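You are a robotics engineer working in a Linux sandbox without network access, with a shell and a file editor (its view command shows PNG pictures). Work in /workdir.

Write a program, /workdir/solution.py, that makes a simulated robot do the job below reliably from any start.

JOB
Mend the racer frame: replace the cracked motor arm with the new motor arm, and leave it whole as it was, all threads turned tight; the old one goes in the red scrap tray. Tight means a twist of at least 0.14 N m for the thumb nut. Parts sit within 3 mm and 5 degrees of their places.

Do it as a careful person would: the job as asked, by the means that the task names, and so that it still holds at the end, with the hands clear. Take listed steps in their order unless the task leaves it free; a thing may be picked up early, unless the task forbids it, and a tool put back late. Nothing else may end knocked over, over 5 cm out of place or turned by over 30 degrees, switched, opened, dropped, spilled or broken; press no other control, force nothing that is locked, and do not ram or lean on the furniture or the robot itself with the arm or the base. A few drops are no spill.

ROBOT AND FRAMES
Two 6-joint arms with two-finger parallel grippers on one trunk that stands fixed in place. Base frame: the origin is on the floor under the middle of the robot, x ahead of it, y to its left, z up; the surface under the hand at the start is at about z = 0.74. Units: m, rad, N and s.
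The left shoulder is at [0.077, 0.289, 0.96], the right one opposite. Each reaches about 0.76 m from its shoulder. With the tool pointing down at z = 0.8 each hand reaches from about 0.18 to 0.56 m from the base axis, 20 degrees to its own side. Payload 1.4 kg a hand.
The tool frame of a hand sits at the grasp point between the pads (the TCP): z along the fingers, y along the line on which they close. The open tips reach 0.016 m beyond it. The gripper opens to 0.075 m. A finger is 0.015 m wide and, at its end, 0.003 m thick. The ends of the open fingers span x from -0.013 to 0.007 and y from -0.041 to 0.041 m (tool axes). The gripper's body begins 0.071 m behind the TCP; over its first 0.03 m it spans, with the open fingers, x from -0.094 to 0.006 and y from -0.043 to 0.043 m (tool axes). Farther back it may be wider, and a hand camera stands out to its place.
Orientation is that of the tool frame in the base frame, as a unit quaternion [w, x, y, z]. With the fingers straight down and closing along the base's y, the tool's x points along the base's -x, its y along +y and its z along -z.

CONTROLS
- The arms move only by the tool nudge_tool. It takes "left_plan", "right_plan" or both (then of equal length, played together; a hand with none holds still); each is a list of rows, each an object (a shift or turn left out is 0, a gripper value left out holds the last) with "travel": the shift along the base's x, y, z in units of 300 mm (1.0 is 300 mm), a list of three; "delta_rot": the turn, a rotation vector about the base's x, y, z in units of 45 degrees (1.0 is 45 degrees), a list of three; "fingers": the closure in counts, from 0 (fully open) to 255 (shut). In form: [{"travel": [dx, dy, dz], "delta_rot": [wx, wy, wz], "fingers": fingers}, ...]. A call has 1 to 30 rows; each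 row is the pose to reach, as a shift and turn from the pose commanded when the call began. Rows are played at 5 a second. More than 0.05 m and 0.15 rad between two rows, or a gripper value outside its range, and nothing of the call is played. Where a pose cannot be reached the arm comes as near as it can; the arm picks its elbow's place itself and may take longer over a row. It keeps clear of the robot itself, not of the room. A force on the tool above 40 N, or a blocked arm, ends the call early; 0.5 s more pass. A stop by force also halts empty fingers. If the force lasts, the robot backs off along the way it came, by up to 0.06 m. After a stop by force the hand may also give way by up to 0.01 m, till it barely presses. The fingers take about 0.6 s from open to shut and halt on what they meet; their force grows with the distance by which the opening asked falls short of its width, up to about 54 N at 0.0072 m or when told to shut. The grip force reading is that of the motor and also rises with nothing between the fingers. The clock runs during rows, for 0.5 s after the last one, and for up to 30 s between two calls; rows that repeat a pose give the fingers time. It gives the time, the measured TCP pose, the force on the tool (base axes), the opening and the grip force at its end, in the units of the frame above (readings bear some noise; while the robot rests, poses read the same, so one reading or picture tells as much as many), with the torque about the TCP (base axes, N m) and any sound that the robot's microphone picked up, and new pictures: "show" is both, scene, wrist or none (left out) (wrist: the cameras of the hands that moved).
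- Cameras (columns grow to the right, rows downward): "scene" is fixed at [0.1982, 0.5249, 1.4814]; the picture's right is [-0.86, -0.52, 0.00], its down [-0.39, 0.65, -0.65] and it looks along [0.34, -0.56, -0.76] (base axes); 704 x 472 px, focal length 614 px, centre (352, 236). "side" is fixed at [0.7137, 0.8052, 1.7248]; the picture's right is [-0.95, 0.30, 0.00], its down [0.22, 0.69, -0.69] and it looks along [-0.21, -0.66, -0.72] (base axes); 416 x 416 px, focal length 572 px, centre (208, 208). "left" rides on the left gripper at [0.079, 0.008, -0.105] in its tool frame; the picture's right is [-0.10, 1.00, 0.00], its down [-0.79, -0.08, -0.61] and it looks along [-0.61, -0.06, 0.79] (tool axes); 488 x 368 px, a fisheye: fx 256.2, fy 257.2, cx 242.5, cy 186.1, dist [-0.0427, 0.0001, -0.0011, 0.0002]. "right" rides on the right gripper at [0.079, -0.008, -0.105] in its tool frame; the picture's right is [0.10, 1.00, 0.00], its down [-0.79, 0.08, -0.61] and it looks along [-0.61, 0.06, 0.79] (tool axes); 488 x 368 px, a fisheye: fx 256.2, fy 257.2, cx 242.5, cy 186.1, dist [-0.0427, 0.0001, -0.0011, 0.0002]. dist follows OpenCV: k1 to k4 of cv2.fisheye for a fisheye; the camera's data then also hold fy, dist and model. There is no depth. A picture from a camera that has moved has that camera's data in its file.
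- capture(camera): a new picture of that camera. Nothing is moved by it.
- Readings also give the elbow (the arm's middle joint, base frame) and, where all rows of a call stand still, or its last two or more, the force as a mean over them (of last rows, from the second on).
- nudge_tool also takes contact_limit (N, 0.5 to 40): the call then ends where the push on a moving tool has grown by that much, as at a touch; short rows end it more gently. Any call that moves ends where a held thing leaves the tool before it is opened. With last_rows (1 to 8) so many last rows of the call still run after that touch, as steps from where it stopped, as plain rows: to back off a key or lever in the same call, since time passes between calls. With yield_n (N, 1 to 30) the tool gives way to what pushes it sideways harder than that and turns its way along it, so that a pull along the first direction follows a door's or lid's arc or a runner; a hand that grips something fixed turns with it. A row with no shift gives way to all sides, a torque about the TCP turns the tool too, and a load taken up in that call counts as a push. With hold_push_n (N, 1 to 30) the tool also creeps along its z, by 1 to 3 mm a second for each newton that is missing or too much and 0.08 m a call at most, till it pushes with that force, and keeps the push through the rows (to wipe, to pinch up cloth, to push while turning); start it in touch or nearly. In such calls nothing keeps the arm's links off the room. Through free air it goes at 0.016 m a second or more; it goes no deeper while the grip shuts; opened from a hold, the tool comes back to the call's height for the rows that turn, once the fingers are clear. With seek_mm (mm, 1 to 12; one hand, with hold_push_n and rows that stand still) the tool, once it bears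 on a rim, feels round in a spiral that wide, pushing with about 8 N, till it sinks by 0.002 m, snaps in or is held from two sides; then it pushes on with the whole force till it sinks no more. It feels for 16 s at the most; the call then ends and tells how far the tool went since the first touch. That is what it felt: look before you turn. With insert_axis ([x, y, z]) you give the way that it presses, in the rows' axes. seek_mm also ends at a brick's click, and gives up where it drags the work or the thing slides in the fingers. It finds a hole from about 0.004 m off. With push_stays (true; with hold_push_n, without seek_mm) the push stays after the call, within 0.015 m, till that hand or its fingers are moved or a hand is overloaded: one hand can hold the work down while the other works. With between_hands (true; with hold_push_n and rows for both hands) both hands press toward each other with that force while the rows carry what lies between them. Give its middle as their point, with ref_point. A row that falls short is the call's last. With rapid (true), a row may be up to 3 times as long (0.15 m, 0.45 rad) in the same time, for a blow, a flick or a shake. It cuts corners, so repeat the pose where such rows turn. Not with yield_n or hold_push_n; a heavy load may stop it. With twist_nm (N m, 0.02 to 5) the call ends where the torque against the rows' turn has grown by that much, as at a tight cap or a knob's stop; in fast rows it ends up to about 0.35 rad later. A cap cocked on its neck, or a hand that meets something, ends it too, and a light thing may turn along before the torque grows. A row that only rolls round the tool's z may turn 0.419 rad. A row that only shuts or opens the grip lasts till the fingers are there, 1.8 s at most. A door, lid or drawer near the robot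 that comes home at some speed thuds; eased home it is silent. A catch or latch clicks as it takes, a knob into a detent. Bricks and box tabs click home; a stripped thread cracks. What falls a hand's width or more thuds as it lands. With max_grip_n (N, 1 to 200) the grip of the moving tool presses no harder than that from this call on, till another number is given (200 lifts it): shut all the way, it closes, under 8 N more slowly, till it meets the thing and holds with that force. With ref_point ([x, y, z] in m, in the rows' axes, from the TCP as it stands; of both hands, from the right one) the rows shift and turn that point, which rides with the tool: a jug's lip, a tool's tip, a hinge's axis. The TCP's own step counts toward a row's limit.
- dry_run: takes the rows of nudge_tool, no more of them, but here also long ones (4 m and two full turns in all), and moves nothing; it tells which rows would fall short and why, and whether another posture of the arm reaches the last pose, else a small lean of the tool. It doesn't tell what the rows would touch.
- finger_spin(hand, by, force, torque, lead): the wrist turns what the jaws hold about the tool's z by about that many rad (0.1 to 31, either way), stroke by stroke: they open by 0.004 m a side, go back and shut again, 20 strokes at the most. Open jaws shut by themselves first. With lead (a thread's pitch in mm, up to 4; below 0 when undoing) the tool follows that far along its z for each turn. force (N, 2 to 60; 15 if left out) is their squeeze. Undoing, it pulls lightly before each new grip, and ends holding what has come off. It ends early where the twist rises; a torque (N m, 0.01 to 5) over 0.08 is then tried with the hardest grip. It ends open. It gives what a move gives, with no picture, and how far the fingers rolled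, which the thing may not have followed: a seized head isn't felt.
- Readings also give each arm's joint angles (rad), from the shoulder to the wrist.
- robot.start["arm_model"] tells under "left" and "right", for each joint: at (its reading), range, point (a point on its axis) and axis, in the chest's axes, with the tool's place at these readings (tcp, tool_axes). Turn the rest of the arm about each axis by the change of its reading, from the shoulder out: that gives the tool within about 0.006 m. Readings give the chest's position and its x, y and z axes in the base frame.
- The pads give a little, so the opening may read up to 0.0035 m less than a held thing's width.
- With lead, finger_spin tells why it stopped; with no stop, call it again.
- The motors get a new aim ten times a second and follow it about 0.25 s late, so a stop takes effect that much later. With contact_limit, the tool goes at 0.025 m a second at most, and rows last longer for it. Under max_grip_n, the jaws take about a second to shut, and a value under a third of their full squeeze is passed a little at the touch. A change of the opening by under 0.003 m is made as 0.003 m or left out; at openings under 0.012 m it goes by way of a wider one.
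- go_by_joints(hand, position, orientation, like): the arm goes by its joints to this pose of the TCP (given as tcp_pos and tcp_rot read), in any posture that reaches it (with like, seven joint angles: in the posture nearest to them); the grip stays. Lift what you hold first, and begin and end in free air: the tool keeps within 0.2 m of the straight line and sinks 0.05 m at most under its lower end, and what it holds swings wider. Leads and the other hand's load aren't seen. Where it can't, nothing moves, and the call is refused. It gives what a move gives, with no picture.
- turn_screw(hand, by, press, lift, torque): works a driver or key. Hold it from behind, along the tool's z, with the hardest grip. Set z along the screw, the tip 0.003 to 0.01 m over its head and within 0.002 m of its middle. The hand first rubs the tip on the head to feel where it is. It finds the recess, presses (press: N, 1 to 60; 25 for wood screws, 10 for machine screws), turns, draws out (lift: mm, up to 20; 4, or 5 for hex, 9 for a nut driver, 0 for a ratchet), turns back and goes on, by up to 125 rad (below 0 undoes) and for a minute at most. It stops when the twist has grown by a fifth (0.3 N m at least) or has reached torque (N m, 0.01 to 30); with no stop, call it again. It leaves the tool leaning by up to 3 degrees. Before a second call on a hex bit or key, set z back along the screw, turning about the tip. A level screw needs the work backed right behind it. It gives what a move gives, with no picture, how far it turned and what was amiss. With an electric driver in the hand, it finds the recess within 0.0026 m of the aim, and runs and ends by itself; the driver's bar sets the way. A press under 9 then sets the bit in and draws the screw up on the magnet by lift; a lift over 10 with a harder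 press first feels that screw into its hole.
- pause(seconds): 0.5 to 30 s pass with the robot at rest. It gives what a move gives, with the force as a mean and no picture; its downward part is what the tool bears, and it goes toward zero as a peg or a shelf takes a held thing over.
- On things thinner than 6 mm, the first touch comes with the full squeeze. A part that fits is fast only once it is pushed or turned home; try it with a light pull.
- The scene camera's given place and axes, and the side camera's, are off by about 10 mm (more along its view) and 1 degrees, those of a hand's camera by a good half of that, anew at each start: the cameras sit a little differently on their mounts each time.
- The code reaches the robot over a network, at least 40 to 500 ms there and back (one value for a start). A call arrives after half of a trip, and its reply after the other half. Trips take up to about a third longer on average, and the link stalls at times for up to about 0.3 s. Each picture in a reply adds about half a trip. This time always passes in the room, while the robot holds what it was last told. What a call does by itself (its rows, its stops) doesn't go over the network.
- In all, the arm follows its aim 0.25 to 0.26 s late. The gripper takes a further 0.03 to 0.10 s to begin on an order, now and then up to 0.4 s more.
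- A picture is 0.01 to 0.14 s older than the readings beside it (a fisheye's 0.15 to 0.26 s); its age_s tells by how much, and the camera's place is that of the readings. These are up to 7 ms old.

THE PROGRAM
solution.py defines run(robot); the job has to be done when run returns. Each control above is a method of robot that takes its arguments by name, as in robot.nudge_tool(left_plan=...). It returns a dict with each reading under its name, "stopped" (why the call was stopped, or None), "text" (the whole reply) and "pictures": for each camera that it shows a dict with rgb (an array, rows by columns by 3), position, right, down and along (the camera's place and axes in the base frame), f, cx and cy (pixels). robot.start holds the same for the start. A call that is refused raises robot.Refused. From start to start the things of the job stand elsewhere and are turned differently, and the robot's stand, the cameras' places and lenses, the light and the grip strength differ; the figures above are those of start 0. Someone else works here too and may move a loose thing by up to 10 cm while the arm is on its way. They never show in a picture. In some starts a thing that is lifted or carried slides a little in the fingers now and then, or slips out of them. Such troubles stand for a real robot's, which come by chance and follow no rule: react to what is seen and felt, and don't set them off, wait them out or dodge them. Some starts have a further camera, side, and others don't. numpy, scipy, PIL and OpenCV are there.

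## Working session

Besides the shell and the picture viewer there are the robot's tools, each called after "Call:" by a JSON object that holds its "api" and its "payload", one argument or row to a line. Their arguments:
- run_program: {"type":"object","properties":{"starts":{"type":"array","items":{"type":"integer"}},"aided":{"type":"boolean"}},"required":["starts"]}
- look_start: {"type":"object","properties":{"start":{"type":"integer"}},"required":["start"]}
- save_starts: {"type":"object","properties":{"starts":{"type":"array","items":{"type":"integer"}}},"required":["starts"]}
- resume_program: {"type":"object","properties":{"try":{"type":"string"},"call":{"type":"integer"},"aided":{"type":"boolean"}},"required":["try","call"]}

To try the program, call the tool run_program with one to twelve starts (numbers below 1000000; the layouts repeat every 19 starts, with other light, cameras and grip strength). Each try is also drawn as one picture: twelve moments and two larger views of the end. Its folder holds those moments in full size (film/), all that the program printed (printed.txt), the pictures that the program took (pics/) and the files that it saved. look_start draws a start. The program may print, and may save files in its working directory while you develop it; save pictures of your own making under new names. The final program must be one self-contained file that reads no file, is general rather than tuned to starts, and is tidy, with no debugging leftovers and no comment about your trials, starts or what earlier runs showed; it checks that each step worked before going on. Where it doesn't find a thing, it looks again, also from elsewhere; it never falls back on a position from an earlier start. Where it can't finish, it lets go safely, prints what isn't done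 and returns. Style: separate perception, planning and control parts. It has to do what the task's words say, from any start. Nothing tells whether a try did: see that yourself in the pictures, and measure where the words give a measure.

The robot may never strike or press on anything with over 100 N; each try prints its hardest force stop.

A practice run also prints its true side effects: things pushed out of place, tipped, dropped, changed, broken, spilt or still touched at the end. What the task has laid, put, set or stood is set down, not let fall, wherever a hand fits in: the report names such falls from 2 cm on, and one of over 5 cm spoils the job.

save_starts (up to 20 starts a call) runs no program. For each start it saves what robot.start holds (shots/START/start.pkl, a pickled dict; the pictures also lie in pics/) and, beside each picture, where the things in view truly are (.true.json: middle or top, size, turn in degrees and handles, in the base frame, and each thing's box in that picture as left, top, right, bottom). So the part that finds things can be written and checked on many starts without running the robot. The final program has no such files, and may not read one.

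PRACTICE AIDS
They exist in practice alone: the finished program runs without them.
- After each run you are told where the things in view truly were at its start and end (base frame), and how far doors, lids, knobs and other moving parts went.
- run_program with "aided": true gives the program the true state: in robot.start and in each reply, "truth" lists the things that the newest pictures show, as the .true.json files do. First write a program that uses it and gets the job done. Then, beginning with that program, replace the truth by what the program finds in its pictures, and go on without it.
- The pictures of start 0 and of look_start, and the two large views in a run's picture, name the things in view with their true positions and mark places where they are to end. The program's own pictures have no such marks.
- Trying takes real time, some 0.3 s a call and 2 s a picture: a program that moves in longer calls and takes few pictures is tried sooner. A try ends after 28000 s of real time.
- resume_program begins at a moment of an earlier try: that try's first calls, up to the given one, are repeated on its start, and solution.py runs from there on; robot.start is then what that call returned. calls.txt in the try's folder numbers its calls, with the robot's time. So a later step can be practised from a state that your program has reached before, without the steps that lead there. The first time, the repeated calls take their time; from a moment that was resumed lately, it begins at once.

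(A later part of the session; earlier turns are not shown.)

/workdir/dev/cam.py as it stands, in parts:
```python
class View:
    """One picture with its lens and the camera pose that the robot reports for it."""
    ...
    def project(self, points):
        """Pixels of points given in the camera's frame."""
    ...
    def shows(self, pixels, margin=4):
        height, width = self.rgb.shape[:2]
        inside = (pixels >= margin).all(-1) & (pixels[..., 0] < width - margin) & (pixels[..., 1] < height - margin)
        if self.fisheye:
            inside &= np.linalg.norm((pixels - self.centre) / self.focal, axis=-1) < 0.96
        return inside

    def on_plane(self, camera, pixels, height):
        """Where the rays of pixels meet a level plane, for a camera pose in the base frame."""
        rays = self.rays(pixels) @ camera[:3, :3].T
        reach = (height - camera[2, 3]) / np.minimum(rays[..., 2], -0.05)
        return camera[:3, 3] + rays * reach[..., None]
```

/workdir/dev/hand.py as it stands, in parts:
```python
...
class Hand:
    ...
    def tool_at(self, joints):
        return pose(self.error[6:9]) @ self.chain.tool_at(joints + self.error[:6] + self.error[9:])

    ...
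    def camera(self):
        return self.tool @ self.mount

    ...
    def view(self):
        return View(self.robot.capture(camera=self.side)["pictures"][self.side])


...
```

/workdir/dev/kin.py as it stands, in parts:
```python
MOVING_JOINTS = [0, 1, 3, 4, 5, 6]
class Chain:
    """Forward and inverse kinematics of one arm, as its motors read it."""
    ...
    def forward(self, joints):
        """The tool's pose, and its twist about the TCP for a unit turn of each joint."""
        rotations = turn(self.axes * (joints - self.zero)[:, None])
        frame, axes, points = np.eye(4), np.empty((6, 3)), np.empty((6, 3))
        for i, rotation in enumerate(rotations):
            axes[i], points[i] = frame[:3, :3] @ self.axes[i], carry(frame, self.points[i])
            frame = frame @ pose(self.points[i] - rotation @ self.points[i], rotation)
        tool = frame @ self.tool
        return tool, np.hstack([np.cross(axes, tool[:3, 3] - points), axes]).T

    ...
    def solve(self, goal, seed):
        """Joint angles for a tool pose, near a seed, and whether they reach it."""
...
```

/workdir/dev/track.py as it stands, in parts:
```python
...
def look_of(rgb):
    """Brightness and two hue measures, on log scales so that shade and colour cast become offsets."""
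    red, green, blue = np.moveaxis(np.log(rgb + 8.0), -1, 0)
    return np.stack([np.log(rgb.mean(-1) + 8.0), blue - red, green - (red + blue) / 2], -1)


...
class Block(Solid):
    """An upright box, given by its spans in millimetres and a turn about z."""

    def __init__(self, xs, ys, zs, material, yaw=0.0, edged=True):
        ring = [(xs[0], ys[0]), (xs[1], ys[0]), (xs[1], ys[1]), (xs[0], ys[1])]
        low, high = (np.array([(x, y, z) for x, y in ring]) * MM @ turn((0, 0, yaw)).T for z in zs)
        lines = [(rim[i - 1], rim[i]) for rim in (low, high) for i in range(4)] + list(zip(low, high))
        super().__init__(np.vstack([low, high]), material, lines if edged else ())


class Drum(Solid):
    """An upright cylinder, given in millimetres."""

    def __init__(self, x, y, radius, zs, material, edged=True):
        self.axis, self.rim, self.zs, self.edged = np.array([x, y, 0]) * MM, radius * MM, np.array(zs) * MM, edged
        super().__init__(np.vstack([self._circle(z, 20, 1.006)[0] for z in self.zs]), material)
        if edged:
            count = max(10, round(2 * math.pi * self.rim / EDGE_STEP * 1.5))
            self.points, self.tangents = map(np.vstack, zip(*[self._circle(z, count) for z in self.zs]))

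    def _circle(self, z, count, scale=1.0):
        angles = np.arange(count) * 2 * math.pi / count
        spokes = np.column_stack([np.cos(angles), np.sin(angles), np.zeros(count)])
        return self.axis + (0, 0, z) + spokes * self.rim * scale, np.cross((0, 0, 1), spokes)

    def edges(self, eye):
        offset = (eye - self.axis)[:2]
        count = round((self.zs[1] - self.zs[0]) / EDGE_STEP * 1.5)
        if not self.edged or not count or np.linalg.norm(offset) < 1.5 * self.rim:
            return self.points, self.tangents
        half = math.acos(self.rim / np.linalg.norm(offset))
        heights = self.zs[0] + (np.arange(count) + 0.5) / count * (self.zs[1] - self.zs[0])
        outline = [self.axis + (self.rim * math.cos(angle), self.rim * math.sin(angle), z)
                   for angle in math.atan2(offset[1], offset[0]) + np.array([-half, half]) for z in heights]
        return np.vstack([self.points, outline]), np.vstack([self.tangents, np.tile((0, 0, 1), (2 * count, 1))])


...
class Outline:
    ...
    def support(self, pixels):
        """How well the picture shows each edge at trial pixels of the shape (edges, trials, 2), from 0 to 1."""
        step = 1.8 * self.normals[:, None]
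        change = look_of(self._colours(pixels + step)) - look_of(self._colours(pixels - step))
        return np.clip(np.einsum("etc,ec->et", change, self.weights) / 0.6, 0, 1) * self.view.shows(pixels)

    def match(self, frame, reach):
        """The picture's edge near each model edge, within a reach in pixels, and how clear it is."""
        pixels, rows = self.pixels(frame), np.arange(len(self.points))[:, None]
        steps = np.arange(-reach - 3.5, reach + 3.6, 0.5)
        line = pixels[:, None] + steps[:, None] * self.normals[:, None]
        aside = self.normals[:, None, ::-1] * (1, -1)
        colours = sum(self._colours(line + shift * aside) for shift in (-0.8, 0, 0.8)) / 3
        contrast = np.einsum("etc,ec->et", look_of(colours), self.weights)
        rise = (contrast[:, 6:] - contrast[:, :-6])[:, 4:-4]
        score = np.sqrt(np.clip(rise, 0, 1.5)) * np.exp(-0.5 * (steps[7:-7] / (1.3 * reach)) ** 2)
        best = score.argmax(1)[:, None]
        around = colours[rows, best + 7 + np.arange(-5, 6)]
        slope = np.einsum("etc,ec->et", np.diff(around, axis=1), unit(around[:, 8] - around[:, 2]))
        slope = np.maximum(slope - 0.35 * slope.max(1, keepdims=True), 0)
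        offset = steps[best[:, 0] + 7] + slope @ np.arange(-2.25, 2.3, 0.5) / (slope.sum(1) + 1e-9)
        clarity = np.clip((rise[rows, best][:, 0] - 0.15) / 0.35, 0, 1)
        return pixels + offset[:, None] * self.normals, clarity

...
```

```bash
cd /workdir/dev; cat > geo.py <<'E'
import copy
import math

import cv2
import numpy as np
from scipy.spatial import ConvexHull
from scipy.spatial.transform import Rotation

MM = 1e-3
DEG = math.pi / 180
TABLE_HEIGHT = 0.74


def turn(vector):
    """Rotation matrix of a rotation vector."""
    return cv2.Rodrigues(np.array(vector, float))[0]


def turn_of(matrix):
    """Rotation vector of a rotation matrix."""
    return Rotation.from_matrix(matrix).as_rotvec()


def pose(position=(0, 0, 0), rotation=None):
    out = np.eye(4)
    out[:3, 3] = position
    if rotation is not None:
        out[:3, :3] = rotation
    return out


def flat_pose(x, y, z, yaw=0.0):
    return pose((x, y, z), turn((0, 0, yaw)))


def inverse(frame):
    return pose(-frame[:3, :3].T @ frame[:3, 3], frame[:3, :3].T)


def carry(frame, points):
    """Points given in a frame, expressed in that frame's parent."""
    return np.asarray(points, float) @ frame[:3, :3].T + frame[:3, 3]


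def raised(frame, height):
    return pose((0, 0, height)) @ frame


def yaw_of(frame):
    return math.atan2(frame[1, 0], frame[0, 0])


def tilt_of(frame):
    return math.acos(min(1.0, frame[2, 2]))


def wrap(angle):
    return (angle + math.pi) % (2 * math.pi) - math.pi


def unit(vectors):
    return vectors / (np.linalg.norm(vectors, axis=-1, keepdims=True) + 1e-12)


def ramp(values, zero, one):
    return np.clip((values - zero) / (one - zero), 0, 1)


def nudged(frame, twist, pivot):
    """A frame shifted by twist[:3] and turned by twist[3:] about a pivot, all in its parent's axes."""
    rotation = turn(twist[3:])
    return pose(pivot + twist[:3] - rotation @ pivot, rotation) @ frame


def twist_between(old, new, pivot):
    """The twist for which nudged(old, twist, pivot) equals new."""
    change = new @ inverse(old)
    return np.r_[carry(change, pivot) - pivot, turn_of(change[:3, :3])]


def adjoint(frame):
    """Matrix that expresses a twist about a frame's origin, in its axes, as one of its parent."""
    x, y, z = frame[:3, 3]
    out = np.zeros((6, 6))
    out[:3, :3] = out[3:, 3:] = frame[:3, :3]
    out[:3, 3:] = np.array([[0, -z, y], [z, 0, -x], [-y, x, 0]]) @ frame[:3, :3]
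    return out


def spread(shift, angle):
    """Covariance of a twist from its standard deviations in millimetres and degrees."""
    return np.diag(np.r_[np.broadcast_to(shift, 3) * MM, np.broadcast_to(angle, 3) * DEG] ** 2)


def flat_spread(shift, angle):
    return spread((shift, shift, 0), (0, 0, angle))


E
sed -i 's/rotations = turn(self.axes \* (joints - self.zero)\[:, None\])/rotations = map(turn, self.axes * (joints - self.zero)[:, None])/' kin.py
cat > solids.py <<'E'
# Typical look of each material: log brightness, log blue over red, log green over the other two.
LOOKS = {"table": (4.85, 0.29, 0.0), "metal": (5.0, 0.0, 0.0), "dark": (3.9, 0.0, 0.0), "black": (3.2, 0.0, 0.0),
         "green": (4.5, -0.55, 0.8), "purple": (4.15, 0.65, -0.7), "red": (4.65, -1.2, -0.6), "shiny": (4.6, 0.0, 0.0)}
MATERIALS = list(LOOKS) + ["unknown"]
SHINY, UNKNOWN = MATERIALS.index("shiny"), MATERIALS.index("unknown")
LOOK_TABLE = np.array(list(LOOKS.values()))
LOOK_SPREAD = np.array([0.45, 0.12, 0.12])
EDGE_STEP = 2 * MM


def look_of(rgb):
    """Brightness and two hue measures, on log scales so that shade and colour cast become offsets."""
    red, green, blue = np.moveaxis(np.log(rgb + 8.0), -1, 0)
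    return np.stack([np.log(rgb.mean(-1) + 8.0), blue - red, green - (red + blue) / 2], -1)


def circle(x, y, z, radius, count=None):
    """Points and tangents around a level circle."""
    count = count or max(12, round(2 * math.pi * radius / EDGE_STEP * 1.5))
    angles = np.arange(count) * 2 * math.pi / count
    spokes = np.column_stack([np.cos(angles), np.sin(angles), np.zeros(count)])
    return (x, y, z) + spokes * radius, np.cross((0, 0, 1), spokes)


class Solid:
    """A convex piece of a model, perhaps with upright holes, and sample points along its sharp edges."""

    def __init__(self, corners, material, lines=(), holes=()):
        corners = np.asarray(corners, float)
        self.planes = np.unique(ConvexHull(corners).equations.round(9), axis=0)
        self.middle = (corners.min(0) + corners.max(0)) / 2
        self.radius = np.linalg.norm(corners - self.middle, axis=1).max()
        self.material, self.holes = MATERIALS.index(material), np.array(holes).reshape(-1, 3) * MM
        edges = [(np.empty((0, 3)), np.empty((0, 3)))]
        for start, end in lines:
            count = max(1, round(np.linalg.norm(end - start) / EDGE_STEP))
            edges.append((start + ((np.arange(count) + 0.5) / count)[:, None] * (end - start),
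                          np.tile(unit(end - start), (count, 1))))
        edges += [circle(x, y, z, radius) for x, y, radius in self.holes for z in (corners[:, 2].min(), corners[:, 2].max())]
        self.points, self.tangents = map(np.vstack, zip(*edges))

    def edges(self, eye):
        return self.points, self.tangents

    def hits(self, eye, rays):
        """Which rays from the eye meet the solid, and how far they run before they do."""
        offset = self.middle - eye
        along = rays @ offset
        near = np.flatnonzero((offset @ offset - along ** 2 < self.radius ** 2) & (along > -self.radius))
        if not len(near):
            return near, near
        rays = rays[near]
        slope = rays @ self.planes[:, :3].T + 1e-12
        crossing = -(self.planes[:, :3] @ eye + self.planes[:, 3]) / slope
        enter = np.where(slope < 0, crossing, -np.inf).max(1)
        leave = np.where(slope > 0, crossing, np.inf).min(1)
        for x, y, radius in self.holes:
            spot = eye[:2] + enter[:, None] * rays[:, :2] - (x, y)
            room = np.maximum(radius ** 2 - (spot ** 2).sum(1), 0)
            speed, drift = (rays[:, :2] ** 2).sum(1) + 1e-12, (spot * rays[:, :2]).sum(1)
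            enter = enter + (room > 0) * (np.sqrt(drift ** 2 + speed * room) - drift) / speed
        met = (enter < leave) & (enter > 0)
        return near[met], enter[met]


class Block(Solid):
    """An upright box, given by its spans in millimetres and a turn about z."""

    def __init__(self, xs, ys, zs, material, yaw=0.0, holes=()):
        ring = [(xs[0], ys[0]), (xs[1], ys[0]), (xs[1], ys[1]), (xs[0], ys[1])]
        low, high = (np.array([(x, y, z) for x, y in ring]) * MM @ turn((0, 0, yaw)).T for z in zs)
        lines = [(rim[i - 1], rim[i]) for rim in (low, high) for i in range(4)] + list(zip(low, high))
        super().__init__(np.vstack([low, high]), material, () if material in ("unknown", "table") else lines, holes)


class Drum(Solid):
    """An upright cylinder, given in millimetres."""

    def __init__(self, x, y, radius, zs, material):
        self.axis, self.rim, self.zs = np.array([x, y]) * MM, radius * MM, np.array(zs) * MM
        super().__init__(np.vstack([circle(*self.axis, z, self.rim * 1.006, 20)[0] for z in self.zs]), material)
        if self.material != UNKNOWN:
            self.points, self.tangents = map(np.vstack, zip(*[circle(*self.axis, z, self.rim) for z in self.zs]))

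    def edges(self, eye):
        offset = eye[:2] - self.axis
        count = round((self.zs[1] - self.zs[0]) / EDGE_STEP * 1.5)
        if self.material == UNKNOWN or not count or np.linalg.norm(offset) < 1.5 * self.rim:
            return self.points, self.tangents
        half = math.acos(self.rim / np.linalg.norm(offset))
        heights = self.zs[0] + (np.arange(count) + 0.5) / count * (self.zs[1] - self.zs[0])
        sides = [(self.axis[0] + self.rim * math.cos(angle), self.axis[1] + self.rim * math.sin(angle), z)
                 for angle in math.atan2(offset[1], offset[0]) + np.array([-half, half]) for z in heights]
        return np.vstack([self.points, sides]), np.vstack([self.tangents, np.tile((0, 0, 1), (2 * count, 1))])


def first_hits(shapes, frames, rays):
    """Depth and material of what each camera ray meets first, for shapes at poses in the camera's frame."""
    depth, material = np.full(len(rays), np.inf), np.full(len(rays), UNKNOWN)
    for shape, frame in zip(shapes, frames):
        eye, local = inverse(frame)[:3, 3], rays @ frame[:3, :3]
        for solid in shape:
            which, reach = solid.hits(eye, local)
            nearer = reach < depth[which]
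            depth[which[nearer]], material[which[nearer]] = reach[nearer], solid.material
    return depth, material


class Outline:
    """The edges that a picture should show of some shapes, each with the change of look expected across it."""

    def __init__(self, view, shapes, frames):
        edges = [(*solid.edges(inverse(frame)[:3, 3]), number, solid.material)
                 for number, (shape, frame) in enumerate(zip(shapes, frames)) for solid in shape]
        self.view = view
        self.points, tangents = (np.vstack([edge[k] for edge in edges]) for k in (0, 1))
        self.owner, own = (np.concatenate([np.full(len(edge[0]), edge[k]) for edge in edges]) for k in (2, 3))
        seen = self.seen(frames)
        pixels = view.project(seen)
        keep = np.flatnonzero(view.shows(pixels, 7) & (seen[:, 2] > 0))
        ahead = seen[keep] + 1e-4 * np.einsum("eij,ej->ei", frames[self.owner[keep], :3, :3], tangents[keep])
        normals = unit(view.project(ahead) - pixels[keep])[:, ::-1] * (1, -1)
        probes = pixels[keep] + normals * np.array([0, -0.8, 0.8, -2.2, 2.2])[:, None, None]
        depth, material = (hit.reshape(5, -1) for hit in first_hits(shapes, frames, view.rays(probes.reshape(-1, 2))))
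        plain = ((depth[0] > np.linalg.norm(seen[keep], axis=1) - 0.7 * MM) & (material[1] != material[2])
                 & (material[1] == material[3]) & (material[2] == material[4])
                 & (material[1:3] == own[keep]).any(0) & (material[1:3] != UNKNOWN).all(0))
        self.index = keep[plain]
        self.points, self.owner, self.normals = self.points[self.index], self.owner[self.index], normals[plain]
        sides = material[1:3, plain]
        self.either_way = (sides == SHINY).any(0)
        change = LOOK_TABLE[sides[1]] - LOOK_TABLE[sides[0]]
        weights = change / LOOK_SPREAD ** 2
        self.weights = weights / (weights * change).sum(1, keepdims=True)

    def seen(self, frames):
        frames = frames[self.owner]
        return np.einsum("eij,ej->ei", frames[:, :3, :3], self.points) + frames[:, :3, 3]

    def _rise(self, change):
        """How much of the expected change of look is there, for changes of the shape (edges, trials, 3)."""
        return np.where(self.either_way[:, None], np.linalg.norm(change / LOOK_SPREAD, axis=-1),
                        np.einsum("etc,ec->et", change, self.weights))

    def support(self, pixels):
        """How well the picture shows each edge at trial pixels of the shape (edges, trials, 2), from 0 to 1."""
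        step = 1.8 * self.normals[:, None]
        change = look_of(self.view.sample(pixels + step)) - look_of(self.view.sample(pixels - step))
        return np.clip(self._rise(change) / 0.6, 0, 1) * self.view.shows(pixels)

    def match(self, frames, reach):
        """The picture's edge near each model edge, within a reach in pixels, and how clear it is."""
        pixels, rows = self.view.project(self.seen(frames)), np.arange(len(self.points))[:, None]
        steps = np.arange(-reach - 3.5, reach + 3.6, 0.5)
        line = pixels[:, None] + steps[:, None] * self.normals[:, None]
        aside = self.normals[:, None, ::-1] * (1, -1)
        colours = sum(self.view.sample(line + shift * aside) for shift in (-0.8, 0, 0.8)) / 3
        looks = look_of(colours)
        rise = self._rise(looks[:, 6:] - looks[:, :-6])[:, 4:-4]
        score = np.sqrt(np.clip(rise, 0, 1.5)) * np.exp(-0.5 * (steps[7:-7] / (1.3 * reach)) ** 2)
        best = score.argmax(1)[:, None]
        around = colours[rows, best + 7 + np.arange(-5, 6)]
        slope = np.einsum("etc,ec->et", np.diff(around, axis=1), unit(around[:, 8] - around[:, 2]))
        slope = np.maximum(slope - 0.35 * slope.max(1, keepdims=True), 0)
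        offset = steps[best[:, 0] + 7] + slope @ np.arange(-2.25, 2.3, 0.5) / (slope.sum(1) + 1e-9)
        return pixels + offset[:, None] * self.normals, ramp(rise[rows, best][:, 0], 0.15, 0.5)

    def gaps(self, frames, found):
        """Distance in pixels from each found edge to the model's, and its slope for a twist of the edge's owner."""
        seen = self.seen(frames)
        pixels = self.view.project(seen + np.vstack([np.zeros(3), np.eye(3) * 1e-6])[:, None])
        gaps = ((pixels - found) * self.normals).sum(-1)
        slope = np.einsum("ie,eij->ej", (gaps[1:] - gaps[0]) / 1e-6, frames[self.owner, :3, :3])
        return gaps[0], np.hstack([slope, np.cross(self.points, slope)])


E
cat > belief.py <<'E'
EDGE_NOISE = 0.8
MODEL_SLACK = spread(0.1, 0.05)


class Belief:
    """One joint Gaussian estimate of the errors of the arms and the poses of the cameras and parts."""

    def __init__(self):
        self.nodes, self.doubt = [], np.zeros((0, 0))

    def enrol(self, node, covariance):
        size = len(self.doubt)
        node.span = slice(size, size + len(covariance))
        self.nodes.append(node)
        self.doubt = np.pad(self.doubt, (0, len(covariance)))
        self.loosen(node, covariance)

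    def loosen(self, node, covariance):
        self.doubt[node.span, node.span] += covariance

    def restate(self, node, rows):
        """Let a node's error become this linear function of all the errors."""
        self.doubt[node.span] = rows @ self.doubt
        self.doubt[:, node.span] = self.doubt @ rows.T

    def rows(self, node, matrix):
        out = np.zeros((len(matrix), len(self.doubt)))
        out[:, node.span] = matrix
        return out

    def remember(self):
        return [node.state for node in self.nodes], self.doubt.copy()

    def recall(self, memory, change=None):
        """Go back to a remembered estimate, moved by a change of the errors if one is given."""
        states, doubt = memory
        self.doubt = doubt.copy()
        for node, state in zip(self.nodes, states):
            node.state = state if change is None else node.shifted(state, change[node.span])

    def explain(self, body, camera, frame):
        """The likeliest change of the errors that shows a body at this pose in the camera's frame."""
        twist = twist_between(np.eye(4), inverse(body.world) @ camera.world @ frame, np.zeros(3))
        slope = body.slope_against(camera)
        return self.doubt @ slope.T @ np.linalg.solve(slope @ self.doubt @ slope.T + spread(1, 1), twist)

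    def fit(self, view, camera, bodies, reaches, change=None):
        """Refine the estimate on a picture's edges. Gives the share and count of each body's edges that agree."""
        memory = self.remember()
        change = np.zeros(len(self.doubt)) if change is None else change
        self.recall(memory, change)
        shapes, trusted, doubt = [body.shape for body in bodies], np.ones(len(bodies), bool), self.doubt
        agreement = np.zeros((2, len(bodies)))

        def frames():
            back = inverse(camera.world)
            return np.array([back @ body.world for body in bodies])

        for reach in (*reaches, reaches[-1]):
            outline = Outline(view, shapes, frames())
            if not len(outline.points):
                break
            found, clarity = outline.match(frames(), reach)
            slopes = {k: bodies[k].slope_against(camera) for k in np.unique(outline.owner) if trusted[k]}
            for _ in range(3):
                gaps, jacobian = outline.gaps(frames(), found)
                weights = clarity / (1 + (gaps / (0.3 * reach)) ** 2) / EDGE_NOISE ** 2
                stiffness, pull = np.zeros_like(doubt), np.zeros(len(doubt))
                for k, slope in slopes.items():
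                    own = outline.owner == k
                    weighted = jacobian[own].T * weights[own]
                    soften = slope.T @ np.linalg.inv(np.eye(6) + weighted @ jacobian[own] @ MODEL_SLACK)
                    stiffness += soften @ weighted @ jacobian[own] @ slope
                    pull += soften @ weighted @ gaps[own]
                doubt = np.linalg.solve(np.eye(len(doubt)) + memory[1] @ stiffness, memory[1])
                change = doubt @ (stiffness @ change - pull)
                self.recall(memory, change)
            agree = (np.abs(outline.gaps(frames(), found)[0]) < 1.0) & (clarity > 0.3)
            counts = np.bincount(outline.owner, agree, len(bodies))
            agreement = counts / np.maximum(np.bincount(outline.owner, minlength=len(bodies)), 1), counts
            trusted = (agreement[0] > 0.4) | (reach > 3)
        self.doubt = (doubt + doubt.T) / 2
        return {body: (share, int(count)) for body, share, count in zip(bodies, *agreement)}


class Body:
    """A part or a camera: a pose relative to its parent, or to the room if it has none."""

    def __init__(self, belief, name, shape=(), frame=None, parent=None, covariance=np.zeros((6, 6))):
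        self.belief, self.name, self.shape, self.parent = belief, name, shape, parent
        self.placed = frame is not None
        self.state = frame if self.placed else np.eye(4)
        belief.enrol(self, covariance)

    @staticmethod
    def shifted(state, twist):
        return state @ pose(twist[:3], turn(twist[3:]))

    @property
    def world(self):
        return self.parent.world @ self.state if self.parent else self.state

    def slope(self):
        """The body's twist in the room for a unit change of each error."""
        own = self.belief.rows(self, adjoint(self.world))
        return own + self.parent.slope() if self.parent else own

    def slope_against(self, other):
        return adjoint(inverse(self.world)) @ (self.slope() - other.slope() if other else self.slope())

    def put(self, frame, covariance, parent=None):
        """Forget what was known of the pose, and assume this one."""
        self.belief.restate(self, self.belief.rows(self, np.zeros((6, 6))))
        self.belief.loosen(self, covariance)
        self.state, self.parent, self.placed = frame, parent, True

    def attach(self, parent):
        """From now on the body moves with this parent."""
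        self.belief.restate(self, self.slope_against(parent))
        self.state, self.parent = inverse(parent.world) @ self.world, parent

    def loosen(self, covariance, pivot=(0, 0, 0)):
        """Allow for a chance movement about a point of the body."""
        about = adjoint(pose(pivot))
        self.belief.loosen(self, about @ covariance @ about.T)


E
python3 - <<'E'
s=open('cam.py').read()
s=s.replace('''    def on_plane(self, camera, pixels, height):
        """Where the rays of pixels meet a level plane, for a camera pose in the base frame."""
        rays = self.rays(pixels) @ camera[:3, :3].T
        reach = (height - camera[2, 3]) / np.minimum(rays[..., 2], -0.05)
        return camera[:3, 3] + rays * reach[..., None]
''','''    def sample(self, pixels):
        """Colours at pixels of the shape (rows, columns, 2)."""
        return cv2.remap(self.rgb, pixels.astype(np.float32), None, cv2.INTER_LINEAR, borderMode=cv2.BORDER_REPLICATE)


''')
open('cam.py','w').write(s)
E
cat > shapes.py <<'E'
P=dict(jig=99.,jz=6.,mr=112.,bell=14.,b0=9.3,b1=20.5,disc=15.,aw=8.,a1=6.,root=12.,pl=65.,pw=22.,p1=4.,nr=10.8,n1=16.,nh=3.,n0=6.,nb=8.,bw=22.,bl=65.,b_0=20.5,tab=49.,tw=9.,sz=20.,kx=16.,ky=15.,h0=18.,h1=42.,hr=2.9,ph=3.5,pr=2.1,pz=28.5,cr=5.7,cz=29.,sr=2.3,st=40.,sx=52.,t0=64.,t1=86.,tl=95.,tv=65.)
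def make_shapes(P):
    m=P['mr']
    motor=[Drum(m,0,P['disc'],(0,P['a1']),'dark'),Drum(m,0,13,(P['a1'],P['b0']),'dark'),
       Drum(m,0,P['bell'],(P['b0'],P['b1']),'purple'),Drum(m,0,12.5,(P['b1'],23.5),'unknown'),Drum(m,0,3,(23,35),'unknown')]
    arm=[Block((P['root'],m),(-P['aw'],P['aw']),(0,P['a1']),'dark',holes=[(P['h0'],0,P['hr']),(P['h1'],0,P['hr'])])]+motor
    cracked=arm+[Block((47,P['t0']),(-9,9),(-1,7),'unknown'),Block((P['t0'],P['t1']),(-8.5,8.5),(-0.5,6.5),'red')]
    jig=[Block((-P['jig'],P['jig']),(-P['jig'],P['jig']),(0,P['jz']),'metal'),Block((-36,36),(-27,27),(P['jz'],P['b_0']),'unknown')]
    body=[Block((-P['bl'],P['bl']),(-P['bw'],P['bw']),(P['b_0'],23),'dark')]
    for k in range(4):
        a=(45+90*k)*DEG; c,s=math.cos(a),math.sin(a)
        jig+=[Drum(m*c,m*s,14.5,(P['jz'],23),'unknown')]
        body+=[Block((0,P['tab']),(-P['tw'],P['tw']),(P['b_0'],23),'dark',a)]+[Drum(r*c,r*s,P['pr'],(23,P['pz']),'metal') for r in (P['h0'],P['h1'])]
    for x in (-P['sx'],P['sx']): body+=[Drum(x,0,P['cr'],(23,P['cz']),'red'),Drum(x,0,P['sr'],(P['cz'],P['st']),'metal')]
    plate=[Block((-P['pl'],P['pl']),(-P['pw'],P['pw']),(0,P['p1']),'green',holes=[(x,0,P['ph']) for x in (-P['sx'],P['sx'])]),Block((-P['kx'],P['kx']),(-P['ky'],P['ky']),(P['p1'],P['sz']),'green')]
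    nut=[Drum(0,0,P['nr'],(P['n0'],P['n1']),'shiny'),Drum(0,0,P['nb'],(0,P['n0']),'unknown'),Drum(0,0,P['nh'],(P['n1']-.1,P['n1']+.05),'black')]
    tray=[Block((-P['tl'],P['tl']),(-P['tv'],P['tv']),(0,28),'red')]
    return dict(arm=arm,cracked=cracked,jig=jig,plate=plate,nut=nut,body=body,tray=tray)
SHAPES=make_shapes(P)
TABLE_SHAPE = [Block((-1500, 1500), (-1500, 1500), (-20, 0), "table")]
BACKDROP = [Block((-900, 900), (-900, 900), (300, 310), "metal")]
BACKDROP[0].points = BACKDROP[0].tangents = np.empty((0,3))

# Cuts through a finger in the tool's frame, in millimetres: z, near x, far x, thickness.
FINGER_CUTS = [(16, 5.5, -5.3, 2.6), (5, 6, -15.5, 4.1), (-12, 6, -27.6, 7.1), (-46, 6, -64, 21.4)]


def finger_shapes(opening, exact=False):
    """Both fingers in the tool's frame: exact, or grown a little as a cover for what they hide."""
    grow = 0.0 if exact else 0.8
    solids = []
    for side in (-1, 1):
        rings = [np.array([(x, side * (opening / MM / 2 + y), z + grow) for x, y in
                           ((near + grow, -grow), (near + grow, thick + grow), (far - grow, 2.3), (far - grow, -grow))]) * MM
                 for z, near, far, thick in FINGER_CUTS]
        for low, high in zip(rings, rings[1:]):
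            lines = [(low[1], high[1]), (low[3], high[3])] + ([(low[0], low[1]), (low[0], low[3])] if low is rings[0] else [])
            solids.append(Solid(np.vstack([low, high]), "dark" if exact else "unknown", lines if exact else ()))
    return solids + [Block((-96, 14), (-80, 80), (-80, -44), "unknown")]


E
```

```text
(no output)
```

```bash
cd /workdir/dev; cat > find.py <<'E'
CELL = 3 * MM
WORK_AREA = np.array([[0.12, -0.48], [0.72, 0.63]])
KINDS = ("table", "grey", "black", "green", "purple", "red", "not red")


def pairs(points):
    """Points with their mirror images across both level axes."""
    return sorted({(i * x, j * y, z) for x, y, z in points for i in (-1, 1) for j in (-1, 1)})


def ring(radius, z, count=8):
    return [tuple(point) for point in circle(0, 0, z, radius, count)[0]]


# Spots by which each thing is recognised from above, in millimetres, and what they have to look like.
MARKS = {
    "racer": {"green": pairs([(0, 0, 49), (30, 0, 33), (30, 14, 33), (45, 17, 33), (60, 17, 33)]),
              "purple": pairs([(79, 79, 39)]),
              "grey": pairs([(35, 35, 29), (0, 50, 6), (25, 80, 6), (85, 30, 6)]),
              "table": pairs([(0, 122, 0), (30, 122, 0), (122, 0, 0), (122, 30, 0)])},
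    "arm": {"purple": [(112, 0, 16)],
            "grey": [(x, 0, 5) for x in (26, 32, 52, 60, 68, 76)],
            "table": [(x, y, 0) for x in (15, 35, 55) for y in (-18, 18)] + [(0, 0, 0)]},
    "plate": {"green": pairs([(0, 0, 20), (35, 0, 4), (35, 16, 4), (60, 16, 4)]),
              "table": pairs([(74, 0, 0), (74, 15, 0), (40, 31, 0), (60, 31, 0)])},
    "nut": {"grey": ring(6.5, 16), "black": [(0, 0, 16)], "table": ring(26, 0)},
    "tray": {"red": pairs([(0, 0, 4), (40, 20, 4), (90, 0, 28), (90, 40, 28), (0, 60, 28), (70, 60, 28)]),
             "not red": pairs([(106, 0, 14), (106, 45, 14), (0, 77, 14), (70, 77, 14)])},
}


def table_look(view, camera):
    """The table's look in a picture: the commonest bright hue over the work area."""
    spots = np.stack(np.meshgrid(*(np.linspace(low, high, 60) for low, high in WORK_AREA.T), TABLE_HEIGHT), -1)
    pixels = view.project(carry(inverse(camera), spots[:, :, 0]))
    looks = look_of(view.sample(pixels))[view.shows(pixels)]
    looks = looks[(looks[:, 0] > 4.1) & (np.abs(looks[:, 1] - 0.3) < 0.35) & (np.abs(looks[:, 2]) < 0.2)]
    if len(looks) < 30:
        return np.array(LOOKS["table"])
    crowd = (np.abs(looks[:, 1] - looks[:, 1, None]) < 0.04).sum(1)
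    return np.median(looks[np.abs(looks[:, 1] - looks[crowd.argmax(), 1]) < 0.07], axis=0)


class Overhead:
    """A picture seen as from above: how much each spot of the work area looks like each kind of surface."""

    def __init__(self, view, camera, table, covers=()):
        self.view, self.back = view, inverse(camera)
        shade, blue, green = np.moveaxis(look_of(cv2.GaussianBlur(view.rgb, (0, 0), 0.8)) - table, -1, 0)
        plain = ramp(np.abs(green), 0.25, 0.13)
        red = ramp(blue, -0.6, -0.85) * ramp(green, -0.15, -0.3)
        wide = np.ones((5, 5))
        kinds = [plain * ramp(np.abs(blue), 0.17, 0.1) * ramp(shade, -1.2, -0.8),
                 plain * np.maximum(ramp(blue, -0.08, -0.16) * ramp(blue, -0.6, -0.45), ramp(shade, -0.5, -0.9)),
                 cv2.dilate(ramp(shade - cv2.blur(shade, (11, 11)), -0.1, -0.35), wide),
                 ramp(green, 0.2, 0.35) * ramp(blue, -0.3, -0.45),
                 cv2.blur(cv2.dilate(ramp(green, -0.15, -0.3) * ramp(blue, -0.1, 0.05), wide), (3, 3)), red, 1 - red]
        self.kinds = dict(zip(KINDS, kinds))
        self.clear = np.ones(shade.shape, np.float32)
        if covers:
            coarse = np.stack(np.meshgrid(*(np.arange(2, size, 4) for size in shade.shape[::-1])), -1)
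            depth = first_hits([c.shape for c in covers], [self.back @ c.world for c in covers], view.rays(coarse.reshape(-1, 2)))[0]
            free = np.isinf(depth).reshape(coarse.shape[:2]).astype(np.float32)
            self.clear = cv2.resize(cv2.erode(free, np.ones((3, 3))), shade.shape[::-1])

    def layer(self, kind, xs, ys, height, unseen):
        spots = np.stack(np.meshgrid(xs, ys, TABLE_HEIGHT + height, indexing="ij"), -1)[:, :, 0]
        pixels = self.view.project(carry(self.back, spots)).astype(np.float32)
        seen = self.view.shows(pixels) * cv2.remap(self.clear, pixels, None, cv2.INTER_LINEAR)
        return (seen * cv2.remap(self.kinds[kind], pixels, None, cv2.INTER_LINEAR) + (1 - seen) * unseen).astype(np.float32)

    def locate(self, marks, area=WORK_AREA, yaws=np.arange(-180, 180, 5) * DEG, allowed=None):
        """The pose on the table at which a thing's marks fit best, and how well they do, from 0 to 1."""
        border = math.ceil(max(math.hypot(x, y) for spots in marks.values() for x, y, _ in spots) * MM / CELL)
        xs, ys = (np.arange(low - border * CELL, high + border * CELL, CELL) for low, high in np.transpose(area))
        layers = {(kind, z): self.layer(kind, xs, ys, z * MM, 0.45)
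                  for kind, spots in marks.items() for z in {spot[2] for spot in spots}}
        xs, ys = xs[border:-border], ys[border:-border]
        start = np.ones((len(xs), len(ys)), np.float32)
        if allowed:
            start *= allowed(np.stack(np.meshgrid(xs, ys, indexing="ij"), -1))
        best = 0.0, flat_pose(xs[0], ys[0], TABLE_HEIGHT)
        for yaw in yaws:
            score = start.copy()
            for kind, spots in marks.items():
                cells = border + np.round(carry(flat_pose(0, 0, 0, yaw), spots) * MM / CELL).astype(int)
                score *= sum(layers[kind, spot[2]][i:i + len(xs), j:j + len(ys)] for spot, (i, j, _) in zip(spots, cells)) / len(spots)
            score = cv2.blur(score, (3, 3)) / 2 + score / 2
            i, j = np.unravel_index(score.argmax(), score.shape)
            if score[i, j] > best[0]:
                best = float(score[i, j]), flat_pose(xs[i], ys[j], TABLE_HEIGHT, yaw)
        return best


E
cat > arm.py <<'E'
PASSING_ERRORS = np.array([4, 4, 5, 5, 4, 4]) * 1e-3


class Arm:
    """Where a hand truly is: its readings corrected by steady joint offsets, a shifted base and passing errors."""

    def __init__(self, belief, start, side):
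        chest = pose(start["chest position"], Rotation.from_matrix(np.array(start["chest axes"]).T).as_matrix())
        self.belief, self.side, self.chain = belief, side, Chain(start["arm_model"][side], chest)
        self.state, self.joints = np.zeros(15), self.chain.zero
        belief.enrol(self, np.diag(np.r_[np.full(6, 0.035), 0.012, 0.012, 0.004, PASSING_ERRORS] ** 2))
        self.fingers = Body(belief, "fingers", frame=np.eye(4), parent=self)
        self.note(start)
        mount = inverse(self.read) @ View(start["pictures"][side]).reported
        self.camera = Body(belief, side, frame=mount, parent=self, covariance=spread(6, 0.5))

    def note(self, reply):
        """Take in the readings of a reply; the passing errors change as the arm moves."""
        w, x, y, z = reply[self.side + "_tcp_rot"]
        self.read = pose(reply[self.side + "_tcp_pos"], Rotation.from_quat([x, y, z, w]).as_matrix())
        self.opening = reply[self.side + "_grip_width"]
        joints = self.chain.solve(self.read, np.array(reply[self.side + "_joint angles"])[MOVING_JOINTS])[0]
        kept = 0.9 * math.exp(-np.abs(joints - self.joints).max() / 0.3)
        fade = np.r_[np.ones(9), np.full(6, kept)]
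        self.joints, self.state = joints, self.state * fade
        self.belief.restate(self, self.belief.rows(self, np.diag(fade)))
        self.belief.loosen(self, np.diag(np.r_[np.zeros(9), PASSING_ERRORS ** 2 * (1 - kept ** 2)]))

    @staticmethod
    def shifted(state, change):
        return state + change

    @property
    def offsets(self):
        return self.state[:6] + self.state[9:]

    @property
    def world(self):
        return pose(self.state[6:9]) @ self.chain.tool_at(self.joints + self.offsets)

    def slope(self):
        tool, jacobian = self.chain.forward(self.joints + self.offsets)
        about = adjoint(pose(tool[:3, 3] + self.state[6:9]))
        return self.belief.rows(self, about @ np.hstack([jacobian, np.eye(6)[:, :3], jacobian]))

    def joints_for(self, goal, seed=None):
        """The joint readings that put the tool truly at a pose, and whether they do."""
        chain = self.chain.shifted(self.offsets)
        return chain.solve(pose(-self.state[6:9]) @ goal, self.joints if seed is None else seed)


E
cat > t14.py <<'E'
import pickle,glob,json,time,sys
for _f in ('geo','cam','kin','solids','shapes','belief','find','arm'): exec(open(f'/workdir/dev/{_f}.py').read())
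np.set_printoptions(linewidth=200,suppress=True,precision=2)
for n in range(0,19):
    st=pickle.load(open(f'/workdir/shots/{n}/start.pkl','rb'))
    th=[t for f in glob.glob(f'/workdir/shots/{n}/pics/*.true.json') for t in json.load(open(f))['things']]
    b=[t for t in th if t['name']=='racer body'][0]; a=[t for t in th if t['name']=='motor arm' and t['centre'][2]<0.77][0]; tr=[t for t in th if t['name']=='scrap tray'][0]
    bel=Belief(); t0=time.time()
    for cam,p in st['pictures'].items():
        v=View(p); cov=()
        if cam in('left','right'):
            A=Arm(bel,st,cam); A.fingers.shape=finger_shapes(0.075); cov=[A.fingers]
        tl=table_look(v,v.reported); O=Overhead(v,v.reported,tl,cov); out='%2d %-5s %s'%(n,cam,tl)
        for name,t,off,yo,per in (('racer',b,0,90,180),('arm',a,69.5,0,360),('tray',tr,0,0,180)):
            s,f=O.locate(MARKS[name],yaws=np.arange(0,per,5)*DEG)
            d=np.linalg.norm(carry(f,(off*MM,0,0))[:2]-t['centre'][:2])/MM; dy=(yaw_of(f)/DEG-t['yaw']-yo+per/2)%per-per/2
            out+=' | %s %.2f %3.0f %4.0f %s'%(name,s,d,dy,' ' if d<45 and abs(dy)<15 else 'X')
        print(out)
print(time.time()-t0)
E
python3 t14.py
```

```text
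 0 scene [5.02 0.29 0.05] | racer 0.56  38    0   | arm 0.97  35   -6   | tray 0.39  65   25 X
 0 right [5.03 0.28 0.04] | racer 0.18  23    5   | arm 0.97  23   -1   | tray 0.53  13    5  
 0 left  [5.12 0.27 0.04] | racer 0.25  13    5   | arm 0.57 174  154 X | tray 0.47   5    0  
 0 side  [4.85 0.25 0.03] | racer 0.70   8    0   | arm 0.99  12    4   | tray 0.74  13    0  
 1 scene [4.85 0.24 0.03] | racer 0.72  26    0   | arm 1.00  28   -7   | tray 0.98  17    0  
 1 right [4.84 0.31 0.01] | racer 0.18  83    5 X | arm 0.92 134    3 X | tray 0.55  46    5 X
 1 left  [4.77 0.23 0.03] | racer 0.32   3    0   | arm 0.57 302  -57 X | tray 0.69  14    0  
 1 side  [4.81 0.24 0.01] | racer 0.35  25    0   | arm 0.95  56   48 X | tray 0.39  14    5  
 2 scene [4.86 0.27 0.02] | racer 0.72   6    0   | arm 1.00   9   -8   | tray 0.59  22    0  
 2 right [5.18 0.28 0.02] | racer 0.15  27   10   | arm 0.82  58   -3 X | tray 0.51  24    5  
 2 left  [4.95 0.24 0.03] | racer 0.23  10    0   | arm 0.92   6   12   | tray 0.50  29    5  
 2 side  [4.85 0.28 0.02] | racer 0.73   4    0   | arm 0.96  10   -3   | tray 0.57  31   35 X
 3 scene [5.09 0.38 0.03] | racer 0.49  36    0   | arm 0.93  33   -3   | tray 0.99  28    0  
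 3 right [5.13 0.36 0.04] | racer 0.20  28    0   | arm 0.91  47    2 X | tray 0.67  24    0  
 3 left  [4.95 0.31 0.03] | racer 0.24  13    0   | arm 0.58 265   37 X | tray 0.55   5   -5  
 3 side  [4.98 0.31 0.04] | racer 0.74  12    0   | arm 0.97  15    2   | tray 0.96   2    0  
 4 scene [4.9  0.2  0.02] | racer 0.68  10    0   | arm 0.99  12  -11   | tray 0.72  20   -5  
 4 right [4.95 0.23 0.02] | racer 0.13  78   10 X | arm 0.90 114   14 X | tray 0.51  52    5 X
 4 left  [4.69 0.18 0.02] | racer 0.31  20    5   | arm 0.61 303  119 X | tray 0.50  10   10  
 4 side  [4.92 0.23 0.01] | racer 0.73   9    0   | arm 0.99   6    4   | tray 1.00   5    0  
 5 scene [4.86 0.18 0.03] | racer 0.57  36   -5   | arm 1.00  25    3   | tray 0.75  47    0 X
 5 right [4.86 0.13 0.03] | racer 0.14  41    5   | arm 0.80  59   -2 X | tray 0.49  30   15 X
 5 left  [4.88 0.23 0.05] | racer 0.19   5    5   | arm 1.00  12   -2   | tray 0.51  22    5  
 5 side  [4.81 0.15 0.03] | racer 0.75  10    0   | arm 0.99  13   -2   | tray 0.97   5    0  
 6 scene [4.89 0.23 0.04] | racer 0.72  21    0   | arm 0.99  16    6   | tray 0.97  19    0  
 6 right [5.   0.24 0.06] | racer 0.30  10    5   | arm 0.95  11    1   | tray 0.71  10    0  
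 6 left  [4.99 0.29 0.06] | racer 0.20  38    0   | arm 0.57 371 -174 X | tray 0.58  43    0  
 6 side  [4.88 0.26 0.03] | racer 0.32  19    0   | arm 0.56 283  -29 X | tray 0.67   9    0  
 7 scene [4.79 0.15 0.03] | racer 0.72  23    0   | arm 0.99  36   -4   | tray 0.96  17    0  
 7 right [4.76 0.1  0.01] | racer 0.15  19    0   | arm 0.72  71 -159 X | tray 0.50  11    5  
 7 left  [4.87 0.13 0.03] | racer 0.17  24   -5   | arm 0.55 105  151 X | tray 0.51  32    5  
 7 side  [4.78 0.14 0.03] | racer 0.41   4    5   | arm 0.99   8    6   | tray 0.28   4    0  
 8 scene [4.97 0.23 0.03] | racer 0.75  24    0   | arm 0.99  12  -10   | tray 0.68  37   -5  
 8 right [5.19 0.17 0.01] | racer 0.13   5    0   | arm 0.97  26   -5   | tray 0.48  19  -10  
 8 left  [5.09 0.25 0.01] | racer 0.31  23   -5   | arm 0.98  18    0   | tray 0.51  25   -5  
 8 side  [5.   0.29 0.03] | racer 0.65  19    0   | arm 0.57 335  -50 X | tray 0.98   8    0  
 9 scene [4.86 0.26 0.01] | racer 0.76  27    0   | arm 0.99  25   -3   | tray 1.00  23    0  
 9 right [4.75 0.29 0.03] | racer 0.20  19    5   | arm 0.99  40    2   | tray 0.59  14    0  
 9 left  [4.75 0.46 0.05] | racer 0.29  24   -5   | arm 0.85  25   -8   | tray 0.57  23   -5  
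 9 side  [4.71 0.34 0.03] | racer 0.75   2    0   | arm 0.99   5    7   | tray 0.41  43   -5  
10 scene [4.99 0.18 0.04] | racer 0.73  17    0   | arm 0.97  14   12   | tray 0.58  30    0  
10 right [5.11 0.22 0.06] | racer 0.28  10    0   | arm 0.99   5    2   | tray 0.70  23    0  
10 left  [5.09 0.13 0.04] | racer 0.53  26    5   | arm 0.61  31   12   | tray 0.70   9    5  
10 side  [5.07 0.18 0.04] | racer 0.73  13    0   | arm 0.96  10   -3   | tray 0.97   7    0  
11 scene [4.97 0.14 0.01] | racer 0.76  28    0   | arm 0.98  32    6   | tray 0.99  27    0  
11 right [4.99 0.15 0.01] | racer 0.16   7   -5   | arm 0.99  22    1   | tray 0.56   6    0  
11 left  [4.9  0.2  0.02] | racer 0.34  29   -5   | arm 0.93  13   -9   | tray 0.68  45    0 X
11 side  [4.85 0.17 0.01] | racer 0.37   8    0   | arm 0.99   3   -9   | tray 0.30  59  -60 X
12 scene [4.71 0.27 0.02] | racer 0.62   4    0   | arm 1.00   6   -9   | tray 0.69   4   -5  
12 right [4.9  0.31 0.02] | racer 0.25   8    0   | arm 0.98  14    6   | tray 0.73  13    0  
12 left  [4.97 0.37 0.03] | racer 0.44   9    0   | arm 0.97  10   11   | tray 0.53  14    5  
12 side  [4.77 0.21 0.02] | racer 0.77   2    0   | arm 1.00   5   -4   | tray 0.75   4    0  
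13 scene [4.81 0.29 0.03] | racer 0.67  54    0 X | arm 0.99  44   -7   | tray 0.74  58    0 X
13 right [4.81 0.28 0.03] | racer 0.19  37  -10   | arm 0.86  68   -7 X | tray 0.60  22  -10  
13 left  [4.79 0.28 0.03] | racer 0.32  29    0   | arm 1.00  35   -7   | tray 0.62  29    5  
13 side  [4.7  0.28 0.04] | racer 0.78  17    0   | arm 0.99  19    8   | tray 0.78  13    0  
14 scene [4.89 0.45 0.02] | racer 0.58  13    5   | arm 1.00  29   -6   | tray 0.95  15    0  
14 right [4.82 0.29 0.04] | racer 0.21  24    0   | arm 0.98  27   -1   | tray 0.56  12    5  
14 left  [4.82 0.34 0.03] | racer 0.36  37    0   | arm 0.96  24    4   | tray 0.70  42    0  
14 side  [4.83 0.35 0.03] | racer 0.60  21    0   | arm 0.55 171  -41 X | tray 0.38  37    5  
15 scene [4.83 0.31 0.03] | racer 0.70   7    0   | arm 1.00   2   -2   | tray 0.43  30  -25 X
15 right [4.98 0.29 0.03] | racer 0.21  52    0 X | arm 0.98  81   -2 X | tray 0.56  27    0  
15 left  [4.74 0.2  0.02] | racer 0.43   7    5   | arm 0.57 195  133 X | tray 0.70  16    5  
15 side  [4.84 0.33 0.03] | racer 0.71   7    0   | arm 1.00  13    3   | tray 0.74   9    0  
16 scene [4.78 0.3  0.02] | racer 0.75  28    0   | arm 1.00  29   -3   | tray 0.70  59    0 X
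16 right [4.8  0.34 0.03] | racer 0.29  10   -5   | arm 0.96  31    2   | tray 0.77  14   -5  
16 left  [4.83 0.28 0.02] | racer 0.29  23    0   | arm 0.73  30  -13   | tray 0.69  29    0  
16 side  [4.83 0.28 0.03] | racer 0.70  20    0   | arm 0.99  15    7   | tray 0.97  20    0  
17 scene [4.96 0.34 0.05] | racer 0.70   1    0   | arm 1.00   5    2   | tray 0.98   3    0  
17 right [5.05 0.22 0.04] | racer 0.17  24    5   | arm 0.99  19   12   | tray 0.49  14    0  
17 left  [5.19 0.27 0.06] | racer 0.31  21    0   | arm 0.90   4    7   | tray 0.62  21    0  
17 side  [4.85 0.22 0.04] | racer 0.41   4    0   | arm 0.97   7   -8   | tray 0.27 628   30 X
18 scene [4.82 0.35 0.02] | racer 0.76  21    0   | arm 0.81  18    9   | tray 0.74  17    0  
18 right [5.01 0.27 0.01] | racer 0.23  13   -5   | arm 0.61 220    4 X | tray 0.79   9   -5  
18 left  [4.87 0.29 0.01] | racer 0.42  45   -5 X | arm 0.61 475 -106 X | tray 0.48  39   50 X
18 side  [4.8  0.28 0.01] | racer 0.08   4   -5   | arm 0.95  14   -6   | tray 0.41   4    0  
0.8527169227600098
```

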